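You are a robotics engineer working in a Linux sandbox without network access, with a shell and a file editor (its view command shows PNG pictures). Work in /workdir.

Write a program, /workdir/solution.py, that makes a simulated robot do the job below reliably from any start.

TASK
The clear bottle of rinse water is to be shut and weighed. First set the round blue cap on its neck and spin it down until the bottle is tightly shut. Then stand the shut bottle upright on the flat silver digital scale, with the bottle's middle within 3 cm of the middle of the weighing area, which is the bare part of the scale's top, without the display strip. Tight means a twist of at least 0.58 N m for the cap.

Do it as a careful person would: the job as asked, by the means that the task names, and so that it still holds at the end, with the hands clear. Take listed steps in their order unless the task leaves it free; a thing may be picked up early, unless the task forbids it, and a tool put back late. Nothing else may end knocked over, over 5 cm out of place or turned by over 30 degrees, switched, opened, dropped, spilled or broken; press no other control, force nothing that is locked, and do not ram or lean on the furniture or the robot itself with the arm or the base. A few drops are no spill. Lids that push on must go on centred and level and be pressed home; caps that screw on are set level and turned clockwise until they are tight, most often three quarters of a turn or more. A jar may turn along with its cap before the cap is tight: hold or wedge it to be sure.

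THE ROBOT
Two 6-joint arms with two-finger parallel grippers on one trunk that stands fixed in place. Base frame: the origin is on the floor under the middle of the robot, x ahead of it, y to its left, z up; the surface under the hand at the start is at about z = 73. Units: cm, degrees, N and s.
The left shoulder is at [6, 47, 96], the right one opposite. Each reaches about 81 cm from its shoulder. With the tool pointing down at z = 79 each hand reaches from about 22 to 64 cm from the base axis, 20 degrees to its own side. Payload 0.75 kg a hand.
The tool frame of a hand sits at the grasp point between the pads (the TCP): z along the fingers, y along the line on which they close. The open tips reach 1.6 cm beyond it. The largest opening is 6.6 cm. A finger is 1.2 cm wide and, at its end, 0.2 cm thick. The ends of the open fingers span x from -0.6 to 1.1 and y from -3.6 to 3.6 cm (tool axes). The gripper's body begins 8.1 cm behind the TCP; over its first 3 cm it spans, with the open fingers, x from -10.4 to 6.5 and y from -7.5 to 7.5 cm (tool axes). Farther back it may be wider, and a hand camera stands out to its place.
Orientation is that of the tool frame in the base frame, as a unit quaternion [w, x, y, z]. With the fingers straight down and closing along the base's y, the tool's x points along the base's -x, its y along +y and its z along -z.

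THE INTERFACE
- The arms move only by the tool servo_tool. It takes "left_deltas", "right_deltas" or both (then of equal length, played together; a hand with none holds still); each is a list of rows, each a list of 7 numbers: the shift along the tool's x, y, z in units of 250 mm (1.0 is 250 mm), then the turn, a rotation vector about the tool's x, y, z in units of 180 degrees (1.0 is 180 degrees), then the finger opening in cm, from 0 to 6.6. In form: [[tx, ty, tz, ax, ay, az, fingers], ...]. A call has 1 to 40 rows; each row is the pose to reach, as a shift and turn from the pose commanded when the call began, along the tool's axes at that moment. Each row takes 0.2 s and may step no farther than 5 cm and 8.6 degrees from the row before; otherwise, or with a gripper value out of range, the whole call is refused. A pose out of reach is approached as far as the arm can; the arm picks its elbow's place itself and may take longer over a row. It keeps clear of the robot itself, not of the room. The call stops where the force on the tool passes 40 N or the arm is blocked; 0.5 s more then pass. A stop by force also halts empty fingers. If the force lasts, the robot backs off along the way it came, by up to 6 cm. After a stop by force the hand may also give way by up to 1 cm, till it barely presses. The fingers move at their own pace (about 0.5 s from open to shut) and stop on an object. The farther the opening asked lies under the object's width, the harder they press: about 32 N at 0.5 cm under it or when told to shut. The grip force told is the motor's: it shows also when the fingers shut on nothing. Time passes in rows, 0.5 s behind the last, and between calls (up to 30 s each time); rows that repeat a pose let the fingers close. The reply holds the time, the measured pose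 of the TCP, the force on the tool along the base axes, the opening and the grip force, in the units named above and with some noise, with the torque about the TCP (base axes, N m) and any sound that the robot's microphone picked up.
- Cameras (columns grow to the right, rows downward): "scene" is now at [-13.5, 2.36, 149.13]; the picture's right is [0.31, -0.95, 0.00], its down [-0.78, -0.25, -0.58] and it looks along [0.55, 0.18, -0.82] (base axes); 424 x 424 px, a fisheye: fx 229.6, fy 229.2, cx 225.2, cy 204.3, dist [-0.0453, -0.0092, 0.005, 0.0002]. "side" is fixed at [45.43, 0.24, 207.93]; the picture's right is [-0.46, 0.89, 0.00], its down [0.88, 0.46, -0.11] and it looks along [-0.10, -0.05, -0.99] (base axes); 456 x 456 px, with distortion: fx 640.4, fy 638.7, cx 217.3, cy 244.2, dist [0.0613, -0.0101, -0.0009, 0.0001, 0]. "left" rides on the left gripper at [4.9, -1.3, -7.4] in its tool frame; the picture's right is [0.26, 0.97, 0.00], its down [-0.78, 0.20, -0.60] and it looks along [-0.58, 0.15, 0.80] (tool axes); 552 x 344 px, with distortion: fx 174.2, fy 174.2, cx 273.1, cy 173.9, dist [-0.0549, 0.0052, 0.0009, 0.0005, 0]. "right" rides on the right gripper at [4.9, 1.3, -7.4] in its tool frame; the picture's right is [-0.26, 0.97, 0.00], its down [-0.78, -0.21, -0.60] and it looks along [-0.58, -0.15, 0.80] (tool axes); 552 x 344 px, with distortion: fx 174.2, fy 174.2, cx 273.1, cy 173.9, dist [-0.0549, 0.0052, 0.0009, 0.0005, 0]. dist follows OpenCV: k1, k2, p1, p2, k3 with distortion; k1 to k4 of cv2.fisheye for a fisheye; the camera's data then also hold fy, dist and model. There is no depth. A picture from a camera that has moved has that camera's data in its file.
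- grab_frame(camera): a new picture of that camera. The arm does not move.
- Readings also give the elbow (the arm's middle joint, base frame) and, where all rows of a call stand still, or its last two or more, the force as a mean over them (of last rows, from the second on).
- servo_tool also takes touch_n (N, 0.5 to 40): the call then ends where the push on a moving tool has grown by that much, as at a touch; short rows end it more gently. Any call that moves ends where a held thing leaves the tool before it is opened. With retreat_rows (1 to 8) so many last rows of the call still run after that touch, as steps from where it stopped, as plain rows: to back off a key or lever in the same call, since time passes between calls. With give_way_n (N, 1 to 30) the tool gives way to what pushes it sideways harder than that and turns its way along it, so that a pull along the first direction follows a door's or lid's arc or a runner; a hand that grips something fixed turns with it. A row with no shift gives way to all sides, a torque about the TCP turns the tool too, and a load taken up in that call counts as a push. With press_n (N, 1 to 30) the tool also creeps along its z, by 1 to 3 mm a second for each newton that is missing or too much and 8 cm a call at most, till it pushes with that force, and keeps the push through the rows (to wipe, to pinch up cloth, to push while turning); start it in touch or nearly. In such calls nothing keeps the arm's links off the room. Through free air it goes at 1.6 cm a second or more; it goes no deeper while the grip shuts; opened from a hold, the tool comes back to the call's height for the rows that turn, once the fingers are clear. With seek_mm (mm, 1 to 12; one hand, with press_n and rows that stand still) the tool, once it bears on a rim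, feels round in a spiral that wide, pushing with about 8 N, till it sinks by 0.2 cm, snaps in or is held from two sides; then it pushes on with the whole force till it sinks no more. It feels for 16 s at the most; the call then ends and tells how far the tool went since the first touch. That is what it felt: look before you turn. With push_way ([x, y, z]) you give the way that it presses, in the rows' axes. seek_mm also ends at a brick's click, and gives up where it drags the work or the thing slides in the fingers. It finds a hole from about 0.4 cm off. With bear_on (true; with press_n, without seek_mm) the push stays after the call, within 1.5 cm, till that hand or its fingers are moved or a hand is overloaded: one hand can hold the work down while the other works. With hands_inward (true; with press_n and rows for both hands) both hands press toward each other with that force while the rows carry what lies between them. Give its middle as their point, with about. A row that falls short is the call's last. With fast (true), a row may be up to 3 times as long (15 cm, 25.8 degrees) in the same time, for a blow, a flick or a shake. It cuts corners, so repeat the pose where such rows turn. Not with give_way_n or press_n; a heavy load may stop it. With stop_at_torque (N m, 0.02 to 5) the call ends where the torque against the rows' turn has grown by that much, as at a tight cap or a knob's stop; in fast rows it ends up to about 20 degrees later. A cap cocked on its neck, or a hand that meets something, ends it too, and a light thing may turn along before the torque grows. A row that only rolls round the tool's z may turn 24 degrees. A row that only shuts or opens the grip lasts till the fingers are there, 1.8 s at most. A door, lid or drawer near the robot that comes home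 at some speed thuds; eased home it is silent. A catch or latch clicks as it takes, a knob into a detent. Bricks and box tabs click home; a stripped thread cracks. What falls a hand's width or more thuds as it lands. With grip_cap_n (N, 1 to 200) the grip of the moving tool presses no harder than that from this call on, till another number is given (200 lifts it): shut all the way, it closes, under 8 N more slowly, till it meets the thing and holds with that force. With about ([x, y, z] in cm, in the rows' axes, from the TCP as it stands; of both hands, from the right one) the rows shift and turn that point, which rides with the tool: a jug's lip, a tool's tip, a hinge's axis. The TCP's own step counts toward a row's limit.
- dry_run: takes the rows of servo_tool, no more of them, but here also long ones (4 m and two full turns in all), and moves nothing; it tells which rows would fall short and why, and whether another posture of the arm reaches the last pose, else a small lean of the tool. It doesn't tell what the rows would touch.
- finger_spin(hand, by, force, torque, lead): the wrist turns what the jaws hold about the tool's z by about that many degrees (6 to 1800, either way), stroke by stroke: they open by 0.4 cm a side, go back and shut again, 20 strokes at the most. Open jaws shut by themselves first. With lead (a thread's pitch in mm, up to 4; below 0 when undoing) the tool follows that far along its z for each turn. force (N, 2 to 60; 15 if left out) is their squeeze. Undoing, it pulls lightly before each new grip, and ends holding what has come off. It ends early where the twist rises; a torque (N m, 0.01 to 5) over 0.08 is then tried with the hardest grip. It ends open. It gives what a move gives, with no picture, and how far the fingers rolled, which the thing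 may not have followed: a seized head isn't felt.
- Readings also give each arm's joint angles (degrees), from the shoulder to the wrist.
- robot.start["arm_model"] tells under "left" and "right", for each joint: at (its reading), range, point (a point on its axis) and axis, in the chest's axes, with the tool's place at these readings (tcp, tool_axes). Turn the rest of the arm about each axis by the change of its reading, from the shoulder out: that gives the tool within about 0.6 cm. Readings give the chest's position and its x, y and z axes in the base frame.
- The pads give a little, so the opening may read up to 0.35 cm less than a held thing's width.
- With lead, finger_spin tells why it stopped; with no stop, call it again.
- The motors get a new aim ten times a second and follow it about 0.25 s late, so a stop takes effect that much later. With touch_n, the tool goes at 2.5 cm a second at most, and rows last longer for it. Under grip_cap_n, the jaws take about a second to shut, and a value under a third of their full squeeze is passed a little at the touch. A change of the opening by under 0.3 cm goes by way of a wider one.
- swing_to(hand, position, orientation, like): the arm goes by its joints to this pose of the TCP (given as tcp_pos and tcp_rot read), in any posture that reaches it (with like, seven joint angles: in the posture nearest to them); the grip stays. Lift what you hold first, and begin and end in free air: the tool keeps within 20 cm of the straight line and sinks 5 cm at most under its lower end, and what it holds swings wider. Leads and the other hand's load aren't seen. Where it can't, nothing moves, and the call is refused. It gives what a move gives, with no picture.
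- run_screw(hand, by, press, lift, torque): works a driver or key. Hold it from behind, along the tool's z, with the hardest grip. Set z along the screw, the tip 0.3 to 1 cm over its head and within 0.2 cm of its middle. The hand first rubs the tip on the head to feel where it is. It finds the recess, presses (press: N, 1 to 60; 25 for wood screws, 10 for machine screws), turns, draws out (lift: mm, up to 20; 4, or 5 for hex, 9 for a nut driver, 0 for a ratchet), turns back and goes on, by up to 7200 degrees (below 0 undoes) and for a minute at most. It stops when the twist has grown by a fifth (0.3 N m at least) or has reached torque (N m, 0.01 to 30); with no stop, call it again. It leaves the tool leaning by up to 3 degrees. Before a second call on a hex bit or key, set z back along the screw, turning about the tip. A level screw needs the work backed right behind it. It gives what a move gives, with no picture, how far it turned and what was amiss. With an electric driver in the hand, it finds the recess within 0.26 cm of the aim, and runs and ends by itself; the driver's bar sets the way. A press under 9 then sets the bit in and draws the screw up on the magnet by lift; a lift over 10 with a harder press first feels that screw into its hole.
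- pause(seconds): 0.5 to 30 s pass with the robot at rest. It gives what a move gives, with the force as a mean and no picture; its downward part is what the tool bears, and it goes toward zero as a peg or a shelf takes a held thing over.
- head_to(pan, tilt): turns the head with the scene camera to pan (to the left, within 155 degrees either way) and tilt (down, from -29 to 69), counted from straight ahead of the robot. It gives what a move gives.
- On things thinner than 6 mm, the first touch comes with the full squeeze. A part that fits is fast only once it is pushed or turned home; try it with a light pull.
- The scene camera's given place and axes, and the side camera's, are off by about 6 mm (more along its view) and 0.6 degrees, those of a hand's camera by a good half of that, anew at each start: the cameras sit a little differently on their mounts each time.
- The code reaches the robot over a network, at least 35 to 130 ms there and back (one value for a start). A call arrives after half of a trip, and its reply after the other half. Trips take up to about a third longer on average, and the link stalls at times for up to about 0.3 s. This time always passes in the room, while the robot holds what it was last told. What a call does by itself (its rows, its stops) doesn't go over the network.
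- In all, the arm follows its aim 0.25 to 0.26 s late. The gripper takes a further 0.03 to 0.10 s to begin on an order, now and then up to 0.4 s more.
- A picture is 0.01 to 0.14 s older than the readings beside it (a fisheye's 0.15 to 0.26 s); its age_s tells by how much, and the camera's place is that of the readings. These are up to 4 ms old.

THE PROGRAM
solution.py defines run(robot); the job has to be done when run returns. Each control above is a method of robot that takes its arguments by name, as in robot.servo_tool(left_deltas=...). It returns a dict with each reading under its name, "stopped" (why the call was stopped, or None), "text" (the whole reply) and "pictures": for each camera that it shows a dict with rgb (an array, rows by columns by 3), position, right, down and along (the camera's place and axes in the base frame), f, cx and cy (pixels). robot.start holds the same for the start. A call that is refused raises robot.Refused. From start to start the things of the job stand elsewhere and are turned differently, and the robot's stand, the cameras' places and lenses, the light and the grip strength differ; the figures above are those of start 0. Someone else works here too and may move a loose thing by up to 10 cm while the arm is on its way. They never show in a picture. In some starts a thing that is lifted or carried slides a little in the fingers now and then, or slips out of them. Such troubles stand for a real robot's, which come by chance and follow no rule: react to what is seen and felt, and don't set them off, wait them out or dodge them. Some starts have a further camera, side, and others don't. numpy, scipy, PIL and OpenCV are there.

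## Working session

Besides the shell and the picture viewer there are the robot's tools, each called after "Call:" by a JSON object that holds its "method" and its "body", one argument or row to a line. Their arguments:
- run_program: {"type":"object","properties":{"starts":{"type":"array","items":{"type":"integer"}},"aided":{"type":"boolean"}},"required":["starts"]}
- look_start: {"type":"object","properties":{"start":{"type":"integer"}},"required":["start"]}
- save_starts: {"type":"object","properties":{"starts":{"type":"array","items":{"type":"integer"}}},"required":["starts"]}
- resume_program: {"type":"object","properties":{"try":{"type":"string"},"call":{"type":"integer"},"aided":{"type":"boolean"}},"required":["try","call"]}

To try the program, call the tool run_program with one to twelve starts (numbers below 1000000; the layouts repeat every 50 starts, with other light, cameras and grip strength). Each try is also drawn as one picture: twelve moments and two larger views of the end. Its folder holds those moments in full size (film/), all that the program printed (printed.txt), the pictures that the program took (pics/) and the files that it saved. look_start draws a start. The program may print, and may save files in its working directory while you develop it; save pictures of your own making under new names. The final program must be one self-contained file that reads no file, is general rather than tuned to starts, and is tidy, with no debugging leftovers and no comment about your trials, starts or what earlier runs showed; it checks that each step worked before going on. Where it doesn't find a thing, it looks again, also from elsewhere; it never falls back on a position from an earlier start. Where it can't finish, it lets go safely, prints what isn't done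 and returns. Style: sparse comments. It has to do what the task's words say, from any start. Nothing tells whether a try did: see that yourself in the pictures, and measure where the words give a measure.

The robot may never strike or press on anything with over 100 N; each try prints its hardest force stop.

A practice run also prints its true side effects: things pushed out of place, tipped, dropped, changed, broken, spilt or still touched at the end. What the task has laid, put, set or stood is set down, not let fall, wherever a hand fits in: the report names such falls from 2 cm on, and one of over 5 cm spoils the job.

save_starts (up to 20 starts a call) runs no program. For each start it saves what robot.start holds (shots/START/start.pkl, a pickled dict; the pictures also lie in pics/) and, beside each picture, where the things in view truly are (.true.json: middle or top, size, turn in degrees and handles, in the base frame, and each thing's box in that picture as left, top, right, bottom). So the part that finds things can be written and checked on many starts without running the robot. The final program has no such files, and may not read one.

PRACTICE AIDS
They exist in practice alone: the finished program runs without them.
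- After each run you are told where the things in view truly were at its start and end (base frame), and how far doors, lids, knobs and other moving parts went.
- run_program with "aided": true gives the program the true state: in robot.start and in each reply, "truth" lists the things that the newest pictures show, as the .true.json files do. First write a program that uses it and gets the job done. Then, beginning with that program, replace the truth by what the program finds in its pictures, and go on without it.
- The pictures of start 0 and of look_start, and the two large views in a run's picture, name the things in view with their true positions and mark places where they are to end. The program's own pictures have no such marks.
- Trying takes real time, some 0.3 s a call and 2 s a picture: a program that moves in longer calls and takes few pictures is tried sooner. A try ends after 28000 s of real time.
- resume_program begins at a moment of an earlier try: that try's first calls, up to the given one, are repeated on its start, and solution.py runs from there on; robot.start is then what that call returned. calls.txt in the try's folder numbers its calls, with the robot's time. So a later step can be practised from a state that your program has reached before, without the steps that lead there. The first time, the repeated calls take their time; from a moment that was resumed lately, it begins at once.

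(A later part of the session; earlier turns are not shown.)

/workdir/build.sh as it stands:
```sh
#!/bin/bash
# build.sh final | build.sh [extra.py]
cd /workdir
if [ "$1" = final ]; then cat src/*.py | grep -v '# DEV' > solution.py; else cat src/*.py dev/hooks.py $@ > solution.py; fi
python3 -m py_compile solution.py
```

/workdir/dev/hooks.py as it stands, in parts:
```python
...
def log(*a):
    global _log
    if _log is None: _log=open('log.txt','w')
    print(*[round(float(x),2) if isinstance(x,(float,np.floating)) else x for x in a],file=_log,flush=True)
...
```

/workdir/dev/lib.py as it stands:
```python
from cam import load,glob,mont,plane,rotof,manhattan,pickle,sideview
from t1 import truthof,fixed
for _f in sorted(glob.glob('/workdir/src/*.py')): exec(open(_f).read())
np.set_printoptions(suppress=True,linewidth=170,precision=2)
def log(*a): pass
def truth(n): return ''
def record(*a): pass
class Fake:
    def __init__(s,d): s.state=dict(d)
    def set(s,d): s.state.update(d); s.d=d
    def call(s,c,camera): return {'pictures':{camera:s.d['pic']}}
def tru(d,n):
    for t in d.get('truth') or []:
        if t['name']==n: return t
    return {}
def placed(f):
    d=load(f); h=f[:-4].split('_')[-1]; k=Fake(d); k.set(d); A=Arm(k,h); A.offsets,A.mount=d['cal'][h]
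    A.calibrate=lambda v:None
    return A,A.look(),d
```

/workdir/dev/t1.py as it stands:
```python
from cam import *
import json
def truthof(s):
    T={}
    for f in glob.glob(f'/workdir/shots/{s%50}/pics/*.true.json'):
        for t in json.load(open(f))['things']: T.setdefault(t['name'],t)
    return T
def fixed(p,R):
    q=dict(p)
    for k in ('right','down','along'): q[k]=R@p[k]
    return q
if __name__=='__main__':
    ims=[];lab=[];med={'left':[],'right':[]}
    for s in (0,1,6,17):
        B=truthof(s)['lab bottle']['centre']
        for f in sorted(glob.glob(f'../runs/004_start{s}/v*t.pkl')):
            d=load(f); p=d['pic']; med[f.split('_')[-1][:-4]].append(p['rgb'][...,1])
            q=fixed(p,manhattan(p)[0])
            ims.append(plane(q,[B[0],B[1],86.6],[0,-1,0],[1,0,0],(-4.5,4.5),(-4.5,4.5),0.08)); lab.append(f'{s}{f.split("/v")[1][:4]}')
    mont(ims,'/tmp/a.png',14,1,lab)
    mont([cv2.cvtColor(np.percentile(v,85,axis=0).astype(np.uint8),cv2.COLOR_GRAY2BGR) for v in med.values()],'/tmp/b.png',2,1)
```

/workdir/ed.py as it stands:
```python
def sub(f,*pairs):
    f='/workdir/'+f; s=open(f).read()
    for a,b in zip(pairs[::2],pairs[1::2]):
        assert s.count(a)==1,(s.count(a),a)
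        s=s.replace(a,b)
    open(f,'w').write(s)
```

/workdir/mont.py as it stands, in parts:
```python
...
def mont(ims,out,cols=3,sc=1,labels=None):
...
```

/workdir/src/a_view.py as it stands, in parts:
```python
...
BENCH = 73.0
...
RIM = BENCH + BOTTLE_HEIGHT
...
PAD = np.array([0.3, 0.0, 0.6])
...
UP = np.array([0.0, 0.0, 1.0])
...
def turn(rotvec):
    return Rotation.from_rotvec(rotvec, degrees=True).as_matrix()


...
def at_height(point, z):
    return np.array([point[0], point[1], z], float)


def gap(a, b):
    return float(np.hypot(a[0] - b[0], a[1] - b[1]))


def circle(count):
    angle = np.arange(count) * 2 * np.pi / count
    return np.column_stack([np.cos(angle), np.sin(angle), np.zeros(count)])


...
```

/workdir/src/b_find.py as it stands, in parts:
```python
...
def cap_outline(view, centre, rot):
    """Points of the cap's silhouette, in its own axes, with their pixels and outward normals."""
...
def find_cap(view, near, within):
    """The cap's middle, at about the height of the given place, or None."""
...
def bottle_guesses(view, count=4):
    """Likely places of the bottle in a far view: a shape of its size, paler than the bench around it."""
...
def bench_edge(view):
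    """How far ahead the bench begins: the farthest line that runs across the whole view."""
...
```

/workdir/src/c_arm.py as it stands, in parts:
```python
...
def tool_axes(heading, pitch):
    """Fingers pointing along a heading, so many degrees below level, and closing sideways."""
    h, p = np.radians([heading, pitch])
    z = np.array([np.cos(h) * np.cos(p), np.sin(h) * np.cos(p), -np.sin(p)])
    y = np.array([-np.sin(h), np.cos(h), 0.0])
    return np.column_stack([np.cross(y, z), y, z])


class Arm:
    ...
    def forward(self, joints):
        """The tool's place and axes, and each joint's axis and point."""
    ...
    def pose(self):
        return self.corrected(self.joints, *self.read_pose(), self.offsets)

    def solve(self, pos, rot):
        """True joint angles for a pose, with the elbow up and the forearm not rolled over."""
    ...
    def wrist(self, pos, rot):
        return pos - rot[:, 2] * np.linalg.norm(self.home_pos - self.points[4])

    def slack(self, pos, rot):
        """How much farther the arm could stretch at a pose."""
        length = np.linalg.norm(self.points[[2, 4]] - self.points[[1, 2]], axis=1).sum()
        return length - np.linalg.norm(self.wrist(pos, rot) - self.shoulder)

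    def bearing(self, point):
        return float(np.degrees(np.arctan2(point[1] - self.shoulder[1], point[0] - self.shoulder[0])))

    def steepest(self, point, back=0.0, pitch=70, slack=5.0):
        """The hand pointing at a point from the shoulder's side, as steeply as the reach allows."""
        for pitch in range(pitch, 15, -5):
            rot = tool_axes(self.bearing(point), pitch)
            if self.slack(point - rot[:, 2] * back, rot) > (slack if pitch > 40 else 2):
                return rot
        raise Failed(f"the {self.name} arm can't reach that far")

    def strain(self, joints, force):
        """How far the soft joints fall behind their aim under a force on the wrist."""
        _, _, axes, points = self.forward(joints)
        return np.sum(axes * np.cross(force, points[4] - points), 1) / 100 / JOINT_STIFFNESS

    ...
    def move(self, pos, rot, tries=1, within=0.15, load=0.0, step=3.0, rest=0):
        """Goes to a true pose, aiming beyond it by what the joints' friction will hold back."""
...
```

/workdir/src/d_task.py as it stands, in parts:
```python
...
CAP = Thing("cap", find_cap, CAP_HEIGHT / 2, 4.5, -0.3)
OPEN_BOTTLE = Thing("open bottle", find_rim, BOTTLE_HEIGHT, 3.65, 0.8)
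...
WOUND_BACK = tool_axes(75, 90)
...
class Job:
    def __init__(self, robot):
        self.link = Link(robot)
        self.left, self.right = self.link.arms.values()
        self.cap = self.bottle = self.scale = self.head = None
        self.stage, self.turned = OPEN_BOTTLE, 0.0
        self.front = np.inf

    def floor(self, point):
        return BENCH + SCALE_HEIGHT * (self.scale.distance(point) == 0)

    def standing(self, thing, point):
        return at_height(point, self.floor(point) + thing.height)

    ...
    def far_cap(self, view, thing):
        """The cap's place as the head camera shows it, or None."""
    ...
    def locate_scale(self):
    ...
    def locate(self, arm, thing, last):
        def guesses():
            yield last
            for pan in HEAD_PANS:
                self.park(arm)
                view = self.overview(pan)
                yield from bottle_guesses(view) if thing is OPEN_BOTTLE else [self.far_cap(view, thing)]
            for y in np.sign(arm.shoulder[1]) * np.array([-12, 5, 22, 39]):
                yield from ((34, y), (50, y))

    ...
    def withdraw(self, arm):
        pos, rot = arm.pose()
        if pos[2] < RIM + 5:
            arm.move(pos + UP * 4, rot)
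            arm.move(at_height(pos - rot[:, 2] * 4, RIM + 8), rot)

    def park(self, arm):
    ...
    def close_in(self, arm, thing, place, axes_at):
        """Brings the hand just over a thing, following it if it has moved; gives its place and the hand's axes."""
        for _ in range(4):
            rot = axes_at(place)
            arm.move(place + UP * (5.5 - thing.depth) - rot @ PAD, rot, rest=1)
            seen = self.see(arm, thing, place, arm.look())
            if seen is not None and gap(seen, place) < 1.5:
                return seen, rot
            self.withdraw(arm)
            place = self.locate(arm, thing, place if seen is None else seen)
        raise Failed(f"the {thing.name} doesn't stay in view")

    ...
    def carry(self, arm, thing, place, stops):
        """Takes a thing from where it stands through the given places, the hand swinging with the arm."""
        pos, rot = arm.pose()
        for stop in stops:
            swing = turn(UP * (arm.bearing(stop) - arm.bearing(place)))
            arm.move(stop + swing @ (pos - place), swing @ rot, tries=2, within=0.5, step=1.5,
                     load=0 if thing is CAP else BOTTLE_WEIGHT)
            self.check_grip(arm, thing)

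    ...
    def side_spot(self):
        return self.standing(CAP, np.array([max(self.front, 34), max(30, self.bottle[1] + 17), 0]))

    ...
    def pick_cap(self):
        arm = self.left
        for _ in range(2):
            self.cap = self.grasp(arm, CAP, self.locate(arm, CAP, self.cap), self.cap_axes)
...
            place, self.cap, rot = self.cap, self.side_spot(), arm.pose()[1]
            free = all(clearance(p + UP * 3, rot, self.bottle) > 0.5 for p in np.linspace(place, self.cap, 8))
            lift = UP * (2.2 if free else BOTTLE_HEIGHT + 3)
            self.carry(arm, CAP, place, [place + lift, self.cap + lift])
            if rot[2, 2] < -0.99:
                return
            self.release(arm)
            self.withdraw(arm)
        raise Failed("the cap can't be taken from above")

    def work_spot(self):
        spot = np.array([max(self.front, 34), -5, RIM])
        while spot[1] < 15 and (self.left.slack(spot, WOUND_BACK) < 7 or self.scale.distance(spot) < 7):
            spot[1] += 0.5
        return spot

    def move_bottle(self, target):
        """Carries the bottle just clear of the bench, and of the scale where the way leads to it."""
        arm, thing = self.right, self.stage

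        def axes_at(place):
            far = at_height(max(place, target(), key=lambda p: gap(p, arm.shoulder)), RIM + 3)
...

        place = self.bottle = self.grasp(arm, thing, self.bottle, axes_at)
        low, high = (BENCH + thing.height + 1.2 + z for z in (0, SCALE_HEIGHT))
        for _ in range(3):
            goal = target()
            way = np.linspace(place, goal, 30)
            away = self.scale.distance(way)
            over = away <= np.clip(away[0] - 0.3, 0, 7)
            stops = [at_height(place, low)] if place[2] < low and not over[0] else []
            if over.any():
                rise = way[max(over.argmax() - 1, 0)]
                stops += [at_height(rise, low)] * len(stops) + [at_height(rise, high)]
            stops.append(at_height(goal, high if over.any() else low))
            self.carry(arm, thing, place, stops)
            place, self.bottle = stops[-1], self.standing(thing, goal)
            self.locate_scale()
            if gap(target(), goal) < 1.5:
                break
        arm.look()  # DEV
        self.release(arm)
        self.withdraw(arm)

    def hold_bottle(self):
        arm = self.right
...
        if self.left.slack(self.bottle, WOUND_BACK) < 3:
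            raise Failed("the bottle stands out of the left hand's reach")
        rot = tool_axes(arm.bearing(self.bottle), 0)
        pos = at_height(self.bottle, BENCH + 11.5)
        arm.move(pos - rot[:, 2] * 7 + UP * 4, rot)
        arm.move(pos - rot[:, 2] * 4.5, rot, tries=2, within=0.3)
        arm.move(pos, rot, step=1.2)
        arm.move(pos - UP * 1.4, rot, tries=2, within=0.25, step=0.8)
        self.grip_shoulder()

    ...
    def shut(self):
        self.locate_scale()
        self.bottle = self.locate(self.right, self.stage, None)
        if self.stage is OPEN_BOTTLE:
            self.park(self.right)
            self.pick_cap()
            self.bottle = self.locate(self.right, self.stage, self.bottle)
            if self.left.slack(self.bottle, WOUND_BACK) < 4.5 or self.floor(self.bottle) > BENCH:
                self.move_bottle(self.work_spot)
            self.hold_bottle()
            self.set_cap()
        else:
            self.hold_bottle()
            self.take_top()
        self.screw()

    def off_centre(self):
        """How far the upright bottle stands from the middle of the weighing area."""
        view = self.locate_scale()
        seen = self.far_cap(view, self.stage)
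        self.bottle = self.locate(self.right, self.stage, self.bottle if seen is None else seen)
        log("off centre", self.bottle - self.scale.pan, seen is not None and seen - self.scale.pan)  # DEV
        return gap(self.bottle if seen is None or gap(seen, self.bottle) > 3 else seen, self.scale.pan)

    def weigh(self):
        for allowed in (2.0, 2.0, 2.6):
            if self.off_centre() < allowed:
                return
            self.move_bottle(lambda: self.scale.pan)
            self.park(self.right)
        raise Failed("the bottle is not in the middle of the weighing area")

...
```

```bash
cd /workdir && for s in 4 35 27; do grep -h -m3 -E "^(note left cap|held)" runs/016_start$s/log.txt | sed 's/  */ /g'|cut -c1-230; done; cd dev; cat > t15.py <<'EOF'
from lib import *
ims=[]
for f in ('016_start4/v013_left','016_start4/v015_left','015_start3/v013_left','015_start3/v015_left'):
    A,v,d=placed(f'/workdir/runs/{f}.pkl'); near=np.array(tru(d,'cap')['centre']); r=find_cap(v,near,13)
    uv=cap_outline(v,r,np.eye(3))[1]; o=np.maximum(uv.mean(0).astype(int)-50,0)
    im=cv2.resize(v.rgb[o[1]:o[1]+100,o[0]:o[0]+100,::-1].astype(np.uint8),None,fx=3.5,fy=3.5,interpolation=cv2.INTER_CUBIC)
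    for p in (uv-o+0.5)*3.5: cv2.circle(im,tuple(p.astype(int)),1,(0,0,255),-1)
    ims.append(im)
mont(ims,'/tmp/m.png',4)
EOF
python3 t15.py
```

```text
note left cap raw [44.72 12.96 73.06] now [44.67 13.01 73.64] [44.49 13.11 74.3 ] T[44.0, 13.0, 74.3] y-90.0 t0 [ 0.1 -0.8 -0.12 -0.09 -0.25 0.03] [ 0.21 -0.14 0.36 -0.26 -0.06 0.19]
note left cap raw [44.09 13. 75.33] now [44.05 13.11 74.47] [44.1 13.14 74.3 ] T[44.0, 13.0, 74.3] y-90.0 t0 [ 0.18 -0.1 0.36 -0.2 -1.27 0.14] [ 0.21 -0.13 0.38 -0.19 -0.15 0.22]
held [0.41 0.07 0.83] -0.13 0.89
note left cap raw [39.65 17.94 73. ] now [39.64 17.96 73.54] [39.47 18.1 74.3 ] T[39.0, 18.0, 74.3] y-90.0 t0 [-0.36 -0.92 -0.07 0.94 -0.61 -1.62] [ 0.05 0.36 -0.33 -0.26 -0.07 0.02]
note left cap raw [39.48 17.92 75.24] now [39.5 17.93 74.44] [39.52 17.97 74.3 ] T[39.0, 18.0, 74.3] y-90.0 t0 [-0.33 0.03 0.09 0.93 -1.67 -1.55] [ 0.06 0.37 -0.33 -0.27 -0.16 0.09]
held [ 0.28 -0.06 0.73] 0.31 1.0
note left cap raw [44.33 7.68 73.42] now [44.27 7.72 73.81] [44.15 7.8 74.3 ] T[44.0, 8.0, 74.3] y-90.0 t0 [-0.91 -0.38 -0.19 2.93 0.02 0.12] [ 0.48 -0.09 -0.36 0.01 -0.13 0.08]
note left cap raw [43.9 7.82 74.77] now [43.9 7.84 74.41] [43.94 7.86 74.3 ] T[44.0, 8.0, 74.3] y-90.0 t0 [-0.85 -0.03 0.03 2.78 -0.39 -0. ] [ 0.52 -0.14 -0.47 0.06 -0.17 -0.04]
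held [0.15 0.04 0.57] 2.16 0.95
```

View /tmp/m.png

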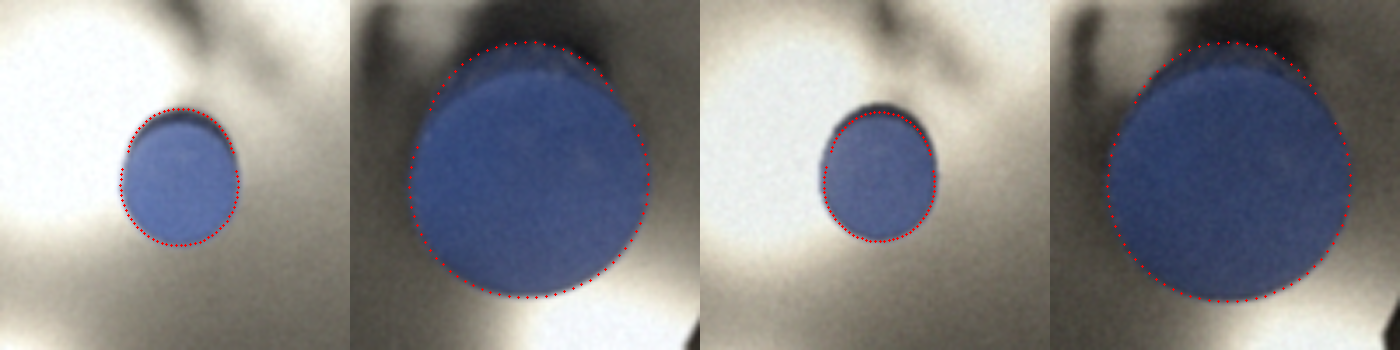

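```bash
cd /workdir && python3 - <<'EOF'
from ed import sub
sub('src/c_arm.py',
'def steepest(self, point, back=0.0, pitch=70, slack=5.0):','def steepest(self, point, back=0.0, pitch=70):',
'(slack if pitch > 40 else 2)','(6 if pitch > 40 else 2)',
'''under a force on the wrist."""
        _, _, axes, points = self.forward(joints)
        return np.sum(axes * np.cross(force, points[4] - points), 1)''','''under a force on the tool."""
        pos, _, axes, points = self.forward(joints)
        return np.sum(axes * np.cross(force, pos - points), 1)''',
'''    def strain(''','''    def carrying_pitch(self, way):
        """The pitch that keeps both the elbow and the wrist well bent all along a way."""
        def margin(pitch):
            poses = [(point, tool_axes(self.bearing(point), pitch)) for point in way]
            slacks = [self.slack(*pose) for pose in poses]
            bends = [self.solve(*pose)[4] for pose in poses]
            return min(min(slacks) / 9, (42 - max(slacks)) / 3, max(min(bends), -max(bends)) / 16, 1)

        log("margins", np.array([margin(p) for p in range(70, -1, -5)]))  # DEV
        return max(range(70, -1, -5), key=margin)

    def strain(''')
sub('src/d_task.py',
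'''        self.front = np.inf
''','''        self.front, self.camera_shift = None, np.zeros(3)
''',
'''                yield from bottle_guesses(view) if thing is OPEN_BOTTLE else [self.far_cap(view, thing)]
''','''                if thing is not OPEN_BOTTLE:
                    yield self.far_cap(view, thing)
                if thing is not CAP:
                    yield from bottle_guesses(view)
''',
'yield from ((34, y), (50, y))','yield from np.array([[34, y, BENCH], [50, y, BENCH]])',
'''            arm.move(place + UP * (5.5 - thing.depth) - rot @ PAD, rot, rest=1)
''','''            facing = rot if rot[2, 2] < -0.7 else arm.steepest(place + UP * 5)
            arm.move(place + UP * (5.5 - thing.depth) - facing @ PAD, facing, rest=1)
''',
'swing @ rot, tries=2, within=0.5,','swing @ rot, tries=4, within=0.5,',
'''        pos, rot = arm.pose()
        with suppress(Failed):
''','''        pos, rot = arm.pose()
        if arm is self.right and arm.took_at is not None:
            self.bottle = self.standing(self.stage, pos)
        with suppress(Failed):
''',
'np.array([max(self.front, 34), max(30,','np.array([self.front + 11, max(30,',
'''            self.front = min(self.front, self.cap[0], self.bottle[0] + 1, self.scale.centre[0] - 6.5)
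''','',
'np.array([max(self.front, 34), -5, RIM])','np.array([max(self.front + 6, 34), -5, RIM])',
'WOUND_BACK) < 7 or','WOUND_BACK) < 8 or',
'''            far = at_height(max(place, target(), key=lambda p: gap(p, arm.shoulder)), RIM + 3)
            return turn(UP * (arm.bearing(place) - arm.bearing(far))) @ arm.steepest(far, slack=9)
''','''            return tool_axes(arm.bearing(place), arm.carrying_pitch(np.linspace(place, at_height(target(), RIM), 4) + UP * 2))
''',
'place, self.bottle = stops[-1], self.standing(thing, goal)','place = stops[-1]',
'''        self.bottle = self.close_in(arm, self.stage, self.bottle, lambda p: arm.steepest(p + UP * 5))[0]
''','''        self.bottle, rot = self.close_in(arm, self.stage, self.bottle, lambda place: tool_axes(arm.bearing(place), 0))
''',
'''        rot = tool_axes(arm.bearing(self.bottle), 0)
        pos = at_height(self.bottle, BENCH + 11.5)''','''        pos = at_height(self.bottle, BENCH + 11.5)''',
'''        self.locate_scale()
        self.bottle = self.locate(self.right, self.stage, None)
''','''        view = self.locate_scale()
        self.bottle = self.locate(self.right, self.stage, self.bottle)
        if self.front is None:
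            self.front = max(bench_edge(view), min(self.bottle[0] - 14, self.scale.centre[0] - 21))
            log("front", self.front)  # DEV
''',
'''            if self.left.slack(self.bottle, WOUND_BACK) < 4.5 or self.floor(self.bottle) > BENCH:
''','''            if not self.within_reach(self.bottle) and gap(self.bottle, self.work_spot()) > 2:
''',
'''    def work_spot(self):''','''    def within_reach(self, place):
        return (self.left.slack(place, WOUND_BACK) > 5.5 and gap(place, self.right.shoulder) < 64
                and self.floor(place) == BENCH)

    def work_spot(self):''',
'''        return gap(self.bottle if seen is None or gap(seen, self.bottle) > 3 else seen, self.scale.pan)
''','''        if seen is not None and gap(seen, self.bottle) < 2.5:
            self.camera_shift = at_height(self.bottle - seen, 0)
        return gap(self.bottle, self.pan())
''',
'''    def off_centre(self):''','''    def pan(self):
        """The middle of the weighing area as the right hand's camera would place it."""
        return self.scale.pan + self.camera_shift

    def off_centre(self):''',
'self.move_bottle(lambda: self.scale.pan)','self.move_bottle(self.pan)',
'(2.0, 2.0, 2.6)','(1.8, 1.8, 2.5)')
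EOF
./build.sh
```

```text
(no output)
```

Call:
{"method": "run_program", "body": {
  "starts": [22,27,37,28,30,32,2],
  "aided": true
}}

```text
start 22: the program ran to its end; ended at 244 s after 151 calls; force stops 1, the hardest at 40 N; side effects: none; picture: runs/017_start22/film.png
truly, at the start (base frame, cm): lab bottle middle [53.2, 7.3, 79.8], turned -13.0 degrees; digital scale pan top [56.1, -16.0, 74.8], turned -90.0 degrees; digital scale tare button middle [45.7, -21.5, 74.9], slid to -0.0 (shut 0.0, open 0.2); cap middle [44.0, 18.0, 74.3], turned -90.0 degrees; digital scale middle [54.3, -16.0, 73.9], turned -90.0 degrees; glass tube middle [71.8, -5.8, 78.8], turned -90.0 degrees; glass tube middle [71.8, 1.4, 78.8], turned -90.0 degrees
truly, at the end (base frame, cm): lab bottle middle [55.8, -15.7, 81.6], turned -28.0 degrees; digital scale pan top [56.1, -16.0, 74.8], turned -90.0 degrees; digital scale tare button middle [45.7, -21.5, 74.9], slid to -0.0 (shut 0.0, open 0.2); cap middle [55.8, -15.7, 87.7], turned -148.0 degrees; digital scale middle [54.3, -16.0, 73.9], turned -90.0 degrees; lint-free wipe middle [67.5, 33.7, 73.1], its own corners [[60.2, 41.6, 73.1], [59.8, 26.9, 73.2], [74.5, 26.1, 73.1], [74.9, 40.8, 73.1]], 100% lying open; pipette comb middle [65.0, 59.0, 81.5], turned -90.0 degrees; main switch middle [73.2, -50.5, 80.4], turned to 90.0 degrees (shut 0.0, open 90.0); reject pot middle [73.3, -30.0, 77.3], turned -90.0 degrees; glass tube middle [80.5, -27.0, 95.5], turned -90.0 degrees; glass tube middle [80.5, -24.2, 95.5], turned -90.0 degrees; glass tube middle [80.5, -21.3, 95.5], turned -90.0 degrees; lift switch middle [65.0, -69.0, 80.5], turned to 0.0 degrees (shut 0.0, open 60.0)
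truly, parts that move: digital scale tare button slides from 0 (shut) to 2 (open) mm: -0 at the start, -0 to -0 on the way, -0 at the end; feed button slides from 0 (shut) to 4 (open) mm: -0 at the start, -0 to -0 on the way, -0 at the end; swap button slides from 0 (shut) to 4 (open) mm: -0 at the start, -0 to -0 on the way, -0 at the end; main switch turns from 0 (shut) to 90 (open) degrees: 90 at the start, 90 to 90 on the way, 90 at the end; middle left machine door turns from 0 (shut) to 100 (open) degrees: 0 at the start, 0 to 0 on the way, 0 at the end; far left machine door turns from 0 (shut) to 100 (open) degrees: 0 at the start, 0 to 0 on the way, 0 at the end; plate carrier turns from 0 (shut) to 180 (open) degrees: 0 at the start, 0 to 0 on the way, 0 at the end; reset button slides from 0 (shut) to 4 (open) mm: -0 at the start, -0 to -0 on the way, -0 at the end

start 27: the program ran to its end; ended at 273 s after 162 calls; force stops 0; side effects: none; picture: runs/017_start27/film.png
truly, at the start (base frame, cm): lab bottle middle [51.9, -12.3, 79.8], turned -133.0 degrees; digital scale pan top [49.3, -32.3, 74.8], turned -90.0 degrees; cap middle [44.0, 8.0, 74.3], turned -90.0 degrees; digital scale tare button middle [38.9, -37.8, 74.9], slid to -0.0 (shut 0.0, open 0.2); digital scale middle [47.5, -32.3, 73.9], turned -90.0 degrees; hex key middle [64.0, -1.3, 73.2], turned -70.0 degrees; glass tube middle [65.0, -14.9, 78.8], turned -90.0 degrees
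truly, at the end (base frame, cm): lab bottle middle [49.4, -32.3, 81.6], turned -147.0 degrees; digital scale pan top [49.3, -32.3, 74.8], turned -90.0 degrees; cap middle [49.4, -32.3, 87.7], turned -143.0 degrees; digital scale tare button middle [38.9, -37.8, 74.9], slid to -0.0 (shut 0.0, open 0.2); digital scale middle [47.5, -32.3, 73.9], turned -90.0 degrees; pipette comb middle [65.0, 49.0, 81.5], turned -90.0 degrees; glass tube middle [65.0, -22.1, 78.8], turned -90.0 degrees; reject pot middle [66.5, -46.3, 77.3], turned -90.0 degrees; blue tube stand middle [65.0, -22.3, 75.5], turned -90.0 degrees; glass tube middle [65.0, -14.9, 78.8], turned -90.0 degrees; lint-free wipe middle [67.5, 23.7, 73.1], its own corners [[60.2, 31.6, 73.1], [59.8, 16.8, 73.2], [74.5, 16.1, 73.1], [74.9, 30.8, 73.1]], 100% lying open; glass tube middle [80.5, -37.0, 95.5], turned -90.0 degrees; glass tube middle [80.5, -34.2, 95.5], turned -90.0 degrees; glass tube middle [80.5, -31.4, 95.5], turned -90.0 degrees; glass tube middle [80.5, -28.5, 95.5], turned -90.0 degrees; glass tube middle [80.5, -25.7, 95.5], turned -90.0 degrees
truly, parts that move: digital scale tare button slides from 0 (shut) to 2 (open) mm: -0 at the start, -0 to -0 on the way, -0 at the end; middle left machine door turns from 0 (shut) to 100 (open) degrees: 0 at the start, 0 to 0 on the way, 0 at the end; far left machine door turns from 0 (shut) to 100 (open) degrees: 0 at the start, 0 to 0 on the way, 0 at the end; reset button slides from 0 (shut) to 4 (open) mm: -0 at the start, -0 to -0 on the way, -0 at the end

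start 37: the program ran to its end; ended at 271 s after 169 calls; force stops 0; side effects: none; picture: runs/017_start37/film.png
truly, at the start (base frame, cm): lab bottle middle [49.8, 14.6, 79.8], turned 180.0 degrees; digital scale pan top [51.3, -16.0, 74.8], turned -90.0 degrees; digital scale tare button middle [40.9, -21.5, 74.9], slid to -0.0 (shut 0.0, open 0.2); digital scale middle [49.5, -16.0, 73.9], turned -90.0 degrees; cap middle [39.0, 18.0, 74.3], turned -90.0 degrees; glass tube middle [67.0, -5.8, 78.8], turned -90.0 degrees; glass tube middle [67.0, 1.4, 78.8], turned -90.0 degrees; blue tube stand middle [67.0, -6.0, 75.5], turned -90.0 degrees; glass tube middle [75.3, 15.2, 101.0], turned -90.0 degrees; glass tube middle [75.3, 12.4, 101.0], turned -90.0 degrees; glass tube middle [75.5, -10.0, 95.5], turned -90.0 degrees; glass tube middle [75.3, -1.8, 101.0], turned -90.0 degrees; glass tube middle [75.5, -12.8, 95.5], turned -90.0 degrees; glass tube middle [75.3, 9.5, 101.0], turned -90.0 degrees; glass tube middle [75.3, 1.0, 101.0], turned -90.0 degrees; glass tube middle [75.5, -15.7, 95.5], turned -90.0 degrees
truly, at the end (base frame, cm): lab bottle middle [51.0, -15.9, 81.6], turned 161.0 degrees; digital scale pan top [51.3, -16.0, 74.8], turned -90.0 degrees; cap middle [51.0, -15.9, 87.7], turned -111.0 degrees; digital scale tare button middle [40.9, -21.5, 74.9], slid to -0.0 (shut 0.0, open 0.2); digital scale middle [49.5, -16.0, 73.9], turned -90.0 degrees; lint-free wipe middle [62.5, 33.7, 73.1], its own corners [[55.2, 41.6, 73.1], [54.8, 26.9, 73.2], [69.5, 26.1, 73.1], [69.9, 40.8, 73.1]], 100% lying open; pipette comb middle [60.0, 59.0, 81.5], turned -90.0 degrees; reject pot middle [68.5, -30.0, 77.3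], turned -90.0 degrees; swap button middle [60.0, -62.0, 79.8], slid to -0.0 (shut 0.0, open 0.4); glass tube middle [75.5, -27.0, 95.5], turned -90.0 degrees; glass tube middle [75.5, -24.2, 95.5], turned -90.0 degrees; glass tube middle [75.5, -21.3, 95.5], turned -90.0 degrees; glass tube middle [78.6, -27.0, 95.5], turned -90.0 degrees; glass tube middle [75.5, -18.5, 95.5], turned -90.0 degrees; lift switch middle [60.0, -69.0, 80.5], turned to 0.0 degrees (shut 0.0, open 60.0); glass tube middle [78.6, -24.2, 95.5], turned -90.0 degrees
truly, parts that move: digital scale tare button slides from 0 (shut) to 2 (open) mm: -0 at the start, -0 to -0 on the way, -0 at the end; reset button slides from 0 (shut) to 4 (open) mm: -0 at the start, -0 to -0 on the way, -0 at the end; feed button slides from 0 (shut) to 4 (open) mm: -0 at the start, -0 to -0 on the way, -0 at the end; main switch turns from 0 (shut) to 90 (open) degrees: 90 at the start, 90 to 90 on the way, 90 at the end; middle left machine door turns from 0 (shut) to 100 (open) degrees: 0 at the start, 0 to 0 on the way, 0 at the end; far left machine door turns from 0 (shut) to 100 (open) degrees: 0 at the start, 0 to 0 on the way, 0 at the end; swap button slides from 0 (shut) to 4 (open) mm: -0 at the start, -0 to -0 on the way, -0 at the end; lift switch turns from 0 (shut) to 60 (open) degrees: 0 at the start, 0 to 0 on the way, 0 at the end

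start 28: the program ran to its end; ended at 228 s after 146 calls; force stops 0; side effects: none; picture: runs/017_start28/film.png
truly, at the start (base frame, cm): lab bottle middle [32.5, -12.7, 79.8], turned 110.0 degrees; digital scale pan top [44.3, -36.2, 74.8], turned -90.0 degrees; digital scale tare button middle [33.9, -41.7, 74.9], slid to -0.0 (shut 0.0, open 0.2); digital scale middle [42.5, -36.2, 73.9], turned -90.0 degrees; cap middle [39.0, 8.0, 74.3], turned -90.0 degrees; glass tube middle [60.0, -26.0, 78.8], turned -90.0 degrees; glass tube middle [60.0, -18.8, 78.8], turned -90.0 degrees; blue tube stand middle [60.0, -26.2, 75.5], turned -90.0 degrees; reject pot middle [61.5, -50.2, 77.3], turned -90.0 degrees; reset button middle [60.0, -60.0, 79.8], slid to -0.0 (shut 0.0, open 0.4); hex key middle [59.0, -5.2, 73.2], turned -70.0 degrees; glass tube middle [75.5, -34.2, 95.5], turned -90.0 degrees; glass tube middle [75.5, -37.0, 95.5], turned -90.0 degrees; glass tube middle [75.5, -31.3, 95.5], turned -90.0 degrees; glass tube middle [75.5, -28.5, 95.5], turned -90.0 degrees
truly, at the end (base frame, cm): lab bottle middle [44.2, -36.4, 81.6], turned 73.0 degrees; digital scale pan top [44.3, -36.2, 74.8], turned -90.0 degrees; cap middle [44.2, -36.4, 87.7], turned -137.0 degrees; digital scale tare button middle [33.9, -41.7, 74.9], slid to -0.0 (shut 0.0, open 0.2); digital scale middle [42.5, -36.2, 73.9], turned -90.0 degrees; glass tube middle [60.0, -26.0, 78.8], turned -90.0 degrees; pipette comb middle [60.0, 49.0, 81.5], turned -90.0 degrees; blue tube stand middle [60.0, -26.2, 75.5], turned -90.0 degrees; glass tube middle [60.0, -18.8, 78.8], turned -90.0 degrees; reject pot middle [61.5, -50.2, 77.3], turned -90.0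 degrees; lint-free wipe middle [62.5, 23.7, 73.1], its own corners [[55.2, 31.6, 73.1], [54.8, 16.9, 73.2], [69.5, 16.1, 73.1], [69.9, 30.8, 73.1]], 100% lying open; glass tube middle [75.5, -37.0, 95.5], turned -90.0 degrees; glass tube middle [75.5, -34.2, 95.5], turned -90.0 degrees; glass tube middle [75.5, -31.3, 95.5], turned -90.0 degrees; glass tube middle [75.5, -28.5, 95.5], turned -90.0 degrees; glass tube middle [75.5, -25.7, 95.5], turned -90.0 degrees
truly, parts that move: digital scale tare button slides from 0 (shut) to 2 (open) mm: -0 at the start, -0 to -0 on the way, -0 at the end; reset button slides from 0 (shut) to 4 (open) mm: -0 at the start, -0 to -0 on the way, -0 at the end; middle left machine door turns from 0 (shut) to 100 (open) degrees: 0 at the start, 0 to 0 on the way, 0 at the end; far left machine door turns from 0 (shut) to 100 (open) degrees: 0 at the start, 0 to 0 on the way, 0 at the end; feed button slides from 0 (shut) to 4 (open) mm: -0 at the start, -0 to -0 on the way, -0 at the end

start 30: the program ran to its end; ended at 482 s after 324 calls; force stops 7, the hardest at 48 N; side effects: sample stand was pushed out of place; picture: runs/017_start30/film.png
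truly, at the start (base frame, cm): lab bottle middle [37.6, -6.0, 79.8], turned -158.0 degrees; digital scale pan top [39.3, -36.3, 74.8], turned -90.0 degrees; glass tube middle [55.0, -26.1, 78.8], turned -90.0 degrees; glass tube middle [55.0, -18.9, 78.8], turned -90.0 degrees; glass tube middle [70.5, -25.7, 95.5], turned -90.0 degrees; glass tube middle [70.5, -22.8, 95.5], turned -90.0 degrees; glass tube middle [70.5, -28.5, 95.5], turned -90.0 degrees; glass tube middle [70.5, -20.0, 95.5], turned -90.0 degrees; glass tube middle [70.5, -31.3, 95.5], turned -90.0 degrees; cap middle [34.0, 8.0, 74.3], turned -90.0 degrees; glass tube middle [70.5, -34.2, 95.5], turned -90.0 degrees; digital scale middle [37.5, -36.3, 73.9], turned -90.0 degrees; blue tube stand middle [55.0, -26.3, 75.5], turned -90.0 degrees; glass tube middle [70.3, -11.8, 101.0], turned -90.0 degrees; glass tube middle [70.5, -37.0, 95.5], turned -90.0 degrees; glass tube middle [73.6, -25.7, 95.5], turned -90.0 degrees
truly, at the end (base frame, cm): lab bottle middle [43.4, -34.2, 81.6], turned 168.0 degrees; digital scale pan top [39.3, -36.3, 74.8], turned -90.0 degrees; cap middle [43.4, -34.2, 87.7], turned -132.0 degrees; digital scale middle [37.5, -36.3, 73.9], turned -90.0 degrees; digital scale tare button middle [28.9, -41.8, 74.9], slid to -0.0 (shut 0.0, open 0.2); pipette comb middle [55.0, 49.0, 81.5], turned -90.0 degrees; reject pot middle [53.4, -51.3, 77.4], turned -106.0 degrees; glass tube middle [60.2, -27.0, 78.8], turned -83.0 degrees; glass tube middle [70.6, -37.0, 95.5], turned -90.0 degrees; glass tube middle [70.6, -34.2, 95.5], turned -90.0 degrees; glass tube middle [70.5, -31.4, 95.5], turned -90.0 degrees; glass tube middle [59.2, -19.9, 78.8], turned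 -84.0 degrees; glass tube middle [70.5, -28.5, 95.5], turned -90.0 degrees; lint-free wipe middle [57.5, 23.7, 73.1], its own corners [[50.2, 31.6, 73.1], [49.8, 16.9, 73.2], [64.5, 16.1, 73.1], [64.9, 30.8, 73.1]], 100% lying open; blue tube stand middle [60.4, -27.2, 75.5], turned -83.0 degrees; glass tube middle [70.5, -25.7, 95.5], turned -90.0 degrees
truly, parts that move: digital scale tare button slides from 0 (shut) to 2 (open) mm: -0 at the start, -0 to -0 on the way, -0 at the end; far left machine door turns from 0 (shut) to 100 (open) degrees: 0 at the start, 0 to 0 on the way, 0 at the end; plate carrier turns from 0 (shut) to 180 (open) degrees: 0 at the start, 0 to 0.1 on the way, 0.1 at the end; lift column slides from 0 (shut) to 120 (open) mm: -0 at the start, -0 to -0 on the way, -0 at the end; main switch turns from 0 (shut) to 90 (open) degrees: 90 at the start, 90 to 90 on the way, 90 at the end; steel slide block slides from 0 (shut) to 45 (open) mm: 0 at the start, 0 to 0 on the way, 0 at the end; reset button slides from 0 (shut) to 4 (open) mm: -0 at the start, -0 to -0 on the way, -0 at the end; feed button slides from 0 (shut) to 4 (open) mm: -0 at the start, -0 to -0 on the way, -0 at the end
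the right arm stopped in row 5 (right hand): the force on the tool passed its limit at 40 N (the readings are from after the stop); the commanded pose is now the measured one
the right arm stopped in row 9 (right hand): the force on the tool passed its limit at 40 N (the readings are from after the stop); the commanded pose is now the measured one
the shut bottle doesn't stay in view
the shut bottle doesn't stay in view
the shut bottle doesn't stay in view
the shut bottle doesn't stay in view
Not done: the bottle is shut, but doesn't stand in the middle of the scale.

start 32: the program ran to its end; ended at 303 s after 181 calls; force stops 0; side effects: none; picture: runs/017_start32/film.png
truly, at the start (base frame, cm): lab bottle middle [55.4, -12.1, 79.8], turned 59.0 degrees; digital scale pan top [49.3, -28.2, 74.8], turned -90.0 degrees; cap middle [44.0, 13.0, 74.3], turned -90.0 degrees; digital scale tare button middle [38.9, -33.7, 74.9], slid to -0.0 (shut 0.0, open 0.2); digital scale middle [47.5, -28.2, 73.9], turned -90.0 degrees; glass tube middle [65.0, -18.0, 78.8], turned -90.0 degrees; glass tube middle [65.0, -10.8, 78.8], turned -90.0 degrees; blue tube stand middle [65.0, -18.2, 75.5], turned -90.0 degrees; hex key middle [64.0, 2.8, 73.2], turned -70.0 degrees; glass tube middle [80.5, -20.7, 95.5], turned -90.0 degrees; glass tube middle [80.5, -17.8, 95.5], turned -90.0 degrees; glass tube middle [80.5, -23.5, 95.5], turned -90.0 degrees
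truly, at the end (base frame, cm): lab bottle middle [49.1, -28.1, 81.6], turned 47.0 degrees; digital scale pan top [49.3, -28.2, 74.8], turned -90.0 degrees; cap middle [49.1, -28.1, 87.7], turned -140.0 degrees; digital scale tare button middle [38.9, -33.7, 74.9], slid to -0.0 (shut 0.0, open 0.2); digital scale middle [47.5, -28.2, 73.9], turned -90.0 degrees; reject pot middle [66.5, -42.2, 77.3], turned -90.0 degrees; reset button middle [65.0, -55.0, 79.8], slid to -0.0 (shut 0.0, open 0.4); glass tube middle [65.0, -18.0, 78.8], turned -90.0 degrees; pipette comb middle [65.0, 54.0, 81.5], turned -90.0 degrees; blue tube stand middle [65.0, -18.2, 75.5], turned -90.0 degrees; lint-free wipe middle [67.5, 28.7, 73.1], its own corners [[60.2, 36.6, 73.1], [59.8, 21.8, 73.2], [74.5, 21.1, 73.1], [74.9, 35.8, 73.1]], 100% lying open; glass tube middle [65.0, -10.8, 78.8], turned -90.0 degrees; glass tube middle [80.5, -32.0, 95.5], turned -90.0 degrees; glass tube middle [80.5, -29.2, 95.5], turned -90.0 degrees; glass tube middle [80.5, -26.4, 95.5], turned -90.0 degrees; glass tube middle [80.5, -23.5, 95.5], turned -90.0 degrees
truly, parts that move: digital scale tare button slides from 0 (shut) to 2 (open) mm: -0 at the start, -0 to -0 on the way, -0 at the end; swap button slides from 0 (shut) to 4 (open) mm: -0 at the start, -0 to -0 on the way, -0 at the end; middle left machine door turns from 0 (shut) to 100 (open) degrees: 0 at the start, 0 to 0 on the way, 0 at the end; far left machine door turns from 0 (shut) to 100 (open) degrees: 0 at the start, 0 to 0 on the way, 0 at the end; plate carrier turns from 0 (shut) to 180 (open) degrees: 0 at the start, 0 to 0 on the way, 0 at the end; main switch turns from 0 (shut) to 90 (open) degrees: 90 at the start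, 90 to 90 on the way, 90 at the end; reset button slides from 0 (shut) to 4 (open) mm: -0 at the start, -0 to -0 on the way, -0 at the end; feed button slides from 0 (shut) to 4 (open) mm: -0 at the start, -0 to -0 on the way, -0 at the end

start 2: the program ran to its end; ended at 231 s after 145 calls; force stops 0; side effects: none; picture: runs/017_start2/film.png
truly, at the start (base frame, cm): lab bottle middle [43.5, -16.3, 79.8], turned 104.0 degrees; digital scale pan top [39.3, -30.6, 74.8], turned -90.0 degrees; cap middle [34.0, 13.0, 74.3], turned -90.0 degrees; hex key middle [54.0, 0.4, 73.2], turned -70.0 degrees; glass tube middle [55.0, -13.2, 78.8], turned -90.0 degrees; digital scale tare button middle [28.9, -36.1, 74.9], slid to -0.0 (shut 0.0, open 0.2); digital scale middle [37.5, -30.6, 73.9], turned -90.0 degrees; glass tube middle [55.0, -20.4, 78.8], turned -90.0 degrees; glass tube middle [70.3, 1.7, 101.0], turned -90.0 degrees; glass tube middle [70.3, -1.1, 101.0], turned -90.0 degrees; glass tube middle [70.3, 4.5, 101.0], turned -90.0 degrees; glass tube middle [70.3, -4.0, 101.0], turned -90.0 degrees; glass tube middle [70.3, 7.4, 101.0], turned -90.0 degrees; glass tube middle [70.3, -6.8, 101.0], turned -90.0 degrees; glass tube middle [70.3, 10.2, 101.0], turned -90.0 degrees; glass tube middle [70.5, -32.0, 95.5], turned -90.0 degrees
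truly, at the end (base frame, cm): lab bottle middle [39.7, -30.3, 81.6], turned 90.0 degrees; digital scale pan top [39.3, -30.6, 74.8], turned -90.0 degrees; cap middle [39.7, -30.3, 87.7], turned -128.0 degrees; digital scale middle [37.5, -30.6, 73.9], turned -90.0 degrees; digital scale tare button middle [28.9, -36.1, 74.9], slid to -0.0 (shut 0.0, open 0.2); reject pot middle [56.5, -44.6, 77.3], turned -90.0 degrees; glass tube middle [55.0, -20.4, 78.8], turned -90.0 degrees; pipette comb middle [55.0, 54.0, 81.5], turned -90.0 degrees; reset button middle [55.0, -55.0, 79.8], slid to -0.0 (shut 0.0, open 0.4); lint-free wipe middle [57.5, 28.7, 73.1], its own corners [[50.2, 36.6, 73.1], [49.8, 21.9, 73.2], [64.5, 21.1, 73.1], [64.9, 35.8, 73.1]], 100% lying open; blue tube stand middle [55.0, -20.6, 75.5], turned -90.0 degrees; glass tube middle [70.5, -32.0, 95.5], turned -90.0 degrees; glass tube middle [55.0, -13.2, 78.8], turned -90.0 degrees; glass tube middle [70.5, -29.2, 95.5], turned -90.0 degrees; glass tube middle [70.5, -26.3, 95.5], turned -90.0 degrees; feed button middle [55.0, -61.0, 79.8], slid to -0.0 (shut 0.0, open 0.4)
truly, parts that move: digital scale tare button slides from 0 (shut) to 2 (open) mm: -0 at the start, -0 to -0 on the way, -0 at the end; main switch turns from 0 (shut) to 90 (open) degrees: 90 at the start, 90 to 90 on the way, 90 at the end; far left machine door turns from 0 (shut) to 100 (open) degrees: 0 at the start, 0 to 0 on the way, 0 at the end; reset button slides from 0 (shut) to 4 (open) mm: -0 at the start, -0 to -0 on the way, -0 at the end; feed button slides from 0 (shut) to 4 (open) mm: -0 at the start, -0 to -0 on the way, -0 at the end
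```

```bash
cd /workdir && python3 rep.py 017; grep -h margins runs/017*/log.txt | sed 's/  */ /g'
```

```text
== 017_start2 hold 6.56 32.1; on 86.45] 0.37; 413.6 [0. 0.57 0.67 0.8 0.9 1.04] rw 6.53 off centre [1.01 0.19 12.9] [0.76 0.14 12.9]
== 017_start22 FSTOP#36; hold 6.57 30.2; on 86.44] 0.93; 428.4 [0. 0.54 0.65 0.79 0.89 1.] rw 6.53; SWING#123 off centre [-0.58 0.49 12.9] False
== 017_start27 hold 6.55 32.1; on 88.08] 3.01; on 86.5] 2.66; 427.7 [0. 0.51 0.69 0.77 0.77 0.88 1.] rw 6.53 off centre [0.27 0.43 12.9] [0.32 -0.08 12.9]
== 017_start28 hold 6.55 31.9; on 86.61] 3.61; 411.7 [0. 0.57 0.66 0.8 0.88 0.99] rw 6.52 off centre [0.07 0.21 12.9] [0.33 -0.03 12.9]
== 017_start30 NOSCALE; hold 6.59 30.9; on 86.44] 0.39; 413.0 [0. 0.58 0.69 0.82 0.95 1.03] rw 6.55; FSTOP#136; FSTOP#137; FSTOP#138; 
   !!  #138 t237.4 r [68.82 -46.55 88.88] j6 -11 the right arm stopped in row 5 (right hand): the force on the tool passed its limit at 40 N (the readi ['T[69.1, -47.0, 88.2] y-143.0 t23 T[66.9, -47.7, 82.6] y153.0 t23']
   ; FSTOP#146; FSTOP#147; FSTOP#148; 
   !!  #148 t248.8 r [67.27 -46.72 91.8] j6 -12. the right arm stopped in row 9 (right hand): the force on the tool passed its limit at 40 N (the readi ['T[63.0, -49.7, 85.9] y-153.0 t0 T[63.0, -49.7, 79.8] y147.0 t0']
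   ; MISS shut #156; MISS shut #158; MISS shut #160; MISS shut #162; NOSCALE; NOSCALE; FSTOP#218; MISS shut #228; MISS shut #232; MISS shut #238; MISS shut #242; 
   !! #244 pic right T[43.4, -34.2, 87.7] y-132. the shut bottle doesn't stay in view ['T[43.4, -34.2, 87.7] y-132.0 t0 T[43.4, -34.2, 81.6] y168.0 t0']
   ; MISS shut #253; MISS shut #261; MISS shut #267; 
   !! #271 pic right T[43.4, -34.2, 87.7] y-132. the shut bottle doesn't stay in view ['T[43.4, -34.2, 87.7] y-132.0 t0 T[43.4, -34.2, 81.6] y168.0 t0']
   ; MISS shut #280; MISS shut #284; MISS shut #288; MISS shut #292; 
   !! #294 pic right T[43.4, -34.2, 87.7] y-132. the shut bottle doesn't stay in view ['T[43.4, -34.2, 87.7] y-132.0 t0 T[43.4, -34.2, 81.6] y168.0 t0']
   ; MISS shut #303; MISS shut #307; MISS shut #311; MISS shut #315; 
   !! #319 pic right T[43.4, -34.2, 87.7] y-132. the shut bottle doesn't stay in view ['T[43.4, -34.2, 87.7] y-132.0 t0 T[43.4, -34.2, 81.6] y168.0 t0']
    off centre [-16.98 14.75 11.1] [-15.39 13.41 11.1] Not done: the bottle is shut, but doesn't stand in the middle of the scale.

== 017_start32 hold 6.59 31.8; on 87.94] 3.5; tilt 4.04; on 88.01] 4.07; tilt 4.02; on 86.87] 8.16; tilt 10.77; on 86.54] 1.44; 425.2 [0. 0.43 0.54 0.72 0.87 0.93 0.97] rw 6.52 off centre [-0.5 0.88 12.9] [0.25 -0.06 12.9]
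== 017_start37 hold 6.53 31.1; on 86.46] 0.94; 429.6 [0. 0.51 0.64 0.78 0.88 1.04] rw 6.5; SWING#141 off centre [0.12 1.34 12.9] False
margins [ 0.89 1. 1. 1. 0.59 0.07 -0.14 0.38 0.9 1. 1. 1. 1. 1. 1. ]
margins [ 0.83 1. 1. 0.64 0.14 -0.39 -0.13 0.39 0.83 0.52 0.29 0.16 0.13 0.2 0.37]
margins [-0.6 -0.41 -0.22 -0.05 0.12 0.28 0.43 0.25 -0.27 0.11 0.61 0.89 0.92 0.93 0.92]
margins [ 0.02 0.21 0.39 0.57 0.74 0.68 0.16 -0.26 0.26 0.77 1. 1. 1. 1. 1. ]
margins [ 0.21 0.4 0.58 0.76 0.93 0.6 0.08 -0.14 0.38 0.89 1. 1. 1. 1. 1. ]
margins [ 0.16 0.35 0.53 0.71 0.4 -0.12 -0.65 -0.14 0.38 0.89 1. 1. 1. 1. 1. ]
margins [ 0.7 0.89 1. 0.83 0.32 -0.19 -0.27 0.25 0.77 1. 1. 1. 1. 1. 1. ]
margins [ 0.68 0.87 1. 0.69 0.19 -0.34 -0.24 0.28 0.8 1. 0.87 0.74 0.7 0.76 0.91]
margins [ 0.89 1. 1. 1. 0.75 0.24 -0.14 0.38 0.9 1. 1. 1. 1. 1. 1. ]
margins [ 0.87 1. 1. 1. 0.56 0.05 -0.1 0.42 0.94 1. 1. 1. 1. 1. 1. ]
margins [0.91 1. 1. 1. 1. 0.61 0.1 0.39 0.91 1. 1. 1. 1. 1. 1. ]
margins [1. 1. 1. 1. 1. 0.56 0.04 0.47 0.99 1. 1. 1. 1. 1. 1. ]
margins [ 1. 1. 1. 0.61 0.11 -0.3 0.22 0.74 1. 1. 1. 0.92 0.9 0.97 1. ]
margins [ 1. 1. 1. 0.61 0.11 -0.3 0.22 0.74 1. 1. 1. 0.9 0.88 0.96 1. ]
margins [ 1. 1. 1. 0.6 0.1 -0.3 0.22 0.74 1. 1. 0.94 0.82 0.8 0.88 1. ]
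margins [ 1. 1. 1. 0.6 0.09 -0.3 0.22 0.74 1. 1. 0.87 0.75 0.73 0.81 0.98]
margins [ 1. 1. 1. 0.56 0.06 -0.3 0.22 0.74 1. 0.74 0.53 0.42 0.4 0.49 0.67]
margins [ 1. 1. 0.92 0.44 -0.07 -0.3 -0.33 -0.78 -1.17 -1.48 -1.68 -1.77 -1.73 -1.57 -1.29]
margins [ 1. 1. 1. 0.58 0.08 -0.3 0.22 0.74 1. 0.95 0.74 0.63 0.61 0.69 0.87]
margins [ 1. 1. 1. 0.59 0.09 -0.3 0.22 0.74 1. 1. 0.83 0.71 0.69 0.77 0.94]
margins [ 1. 1. 1. 0.59 0.09 -0.1 0.43 0.96 1. 1. 0.83 0.71 0.69 0.77 0.94]
margins [ 1. 1. 1. 0.59 0.08 -0.1 0.43 0.96 1. 1. 0.81 0.69 0.67 0.75 0.93]
margins [ 1. 1. 1. 0.59 0.08 -0.1 0.43 0.96 1. 1. 0.81 0.69 0.67 0.75 0.93]
margins [ 1. 1. 1. 0.59 0.08 -0.1 0.43 0.96 1. 1. 0.79 0.67 0.66 0.74 0.91]
margins [ 1. 1. 1. 0.59 0.09 -0.3 0.22 0.75 1. 1. 0.83 0.71 0.69 0.77 0.95]
margins [ 1. 1. 1. 0.58 0.07 -0.3 0.22 0.75 1. 0.92 0.71 0.59 0.57 0.65 0.83]
margins [ 1. 1. 1. 0.58 0.07 -0.3 0.22 0.75 1. 0.93 0.72 0.6 0.59 0.67 0.85]
margins [ 1. 1. 1. 0.58 0.07 -0.3 0.22 0.75 1. 0.93 0.72 0.6 0.58 0.66 0.84]
margins [ 0.14 0.33 0.51 0.69 0.86 0.84 0.31 -0.2 0.32 0.83 1. 1. 1. 1. 1. ]
margins [ 0.12 0.31 0.5 0.68 0.45 -0.07 -0.59 -0.17 0.35 0.86 1. 1. 1. 1. 1. ]
margins [-1. -0.81 -0.62 -0.45 -0.28 -0.12 0.02 -0.37 -0.89 -0.44 0.09 0.49 0.52 0.53 0.51]
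margins [ 0.83 1. 1. 1. 0.89 0.37 -0.12 0.4 0.91 1. 1. 1. 1. 1. 1. ]
```

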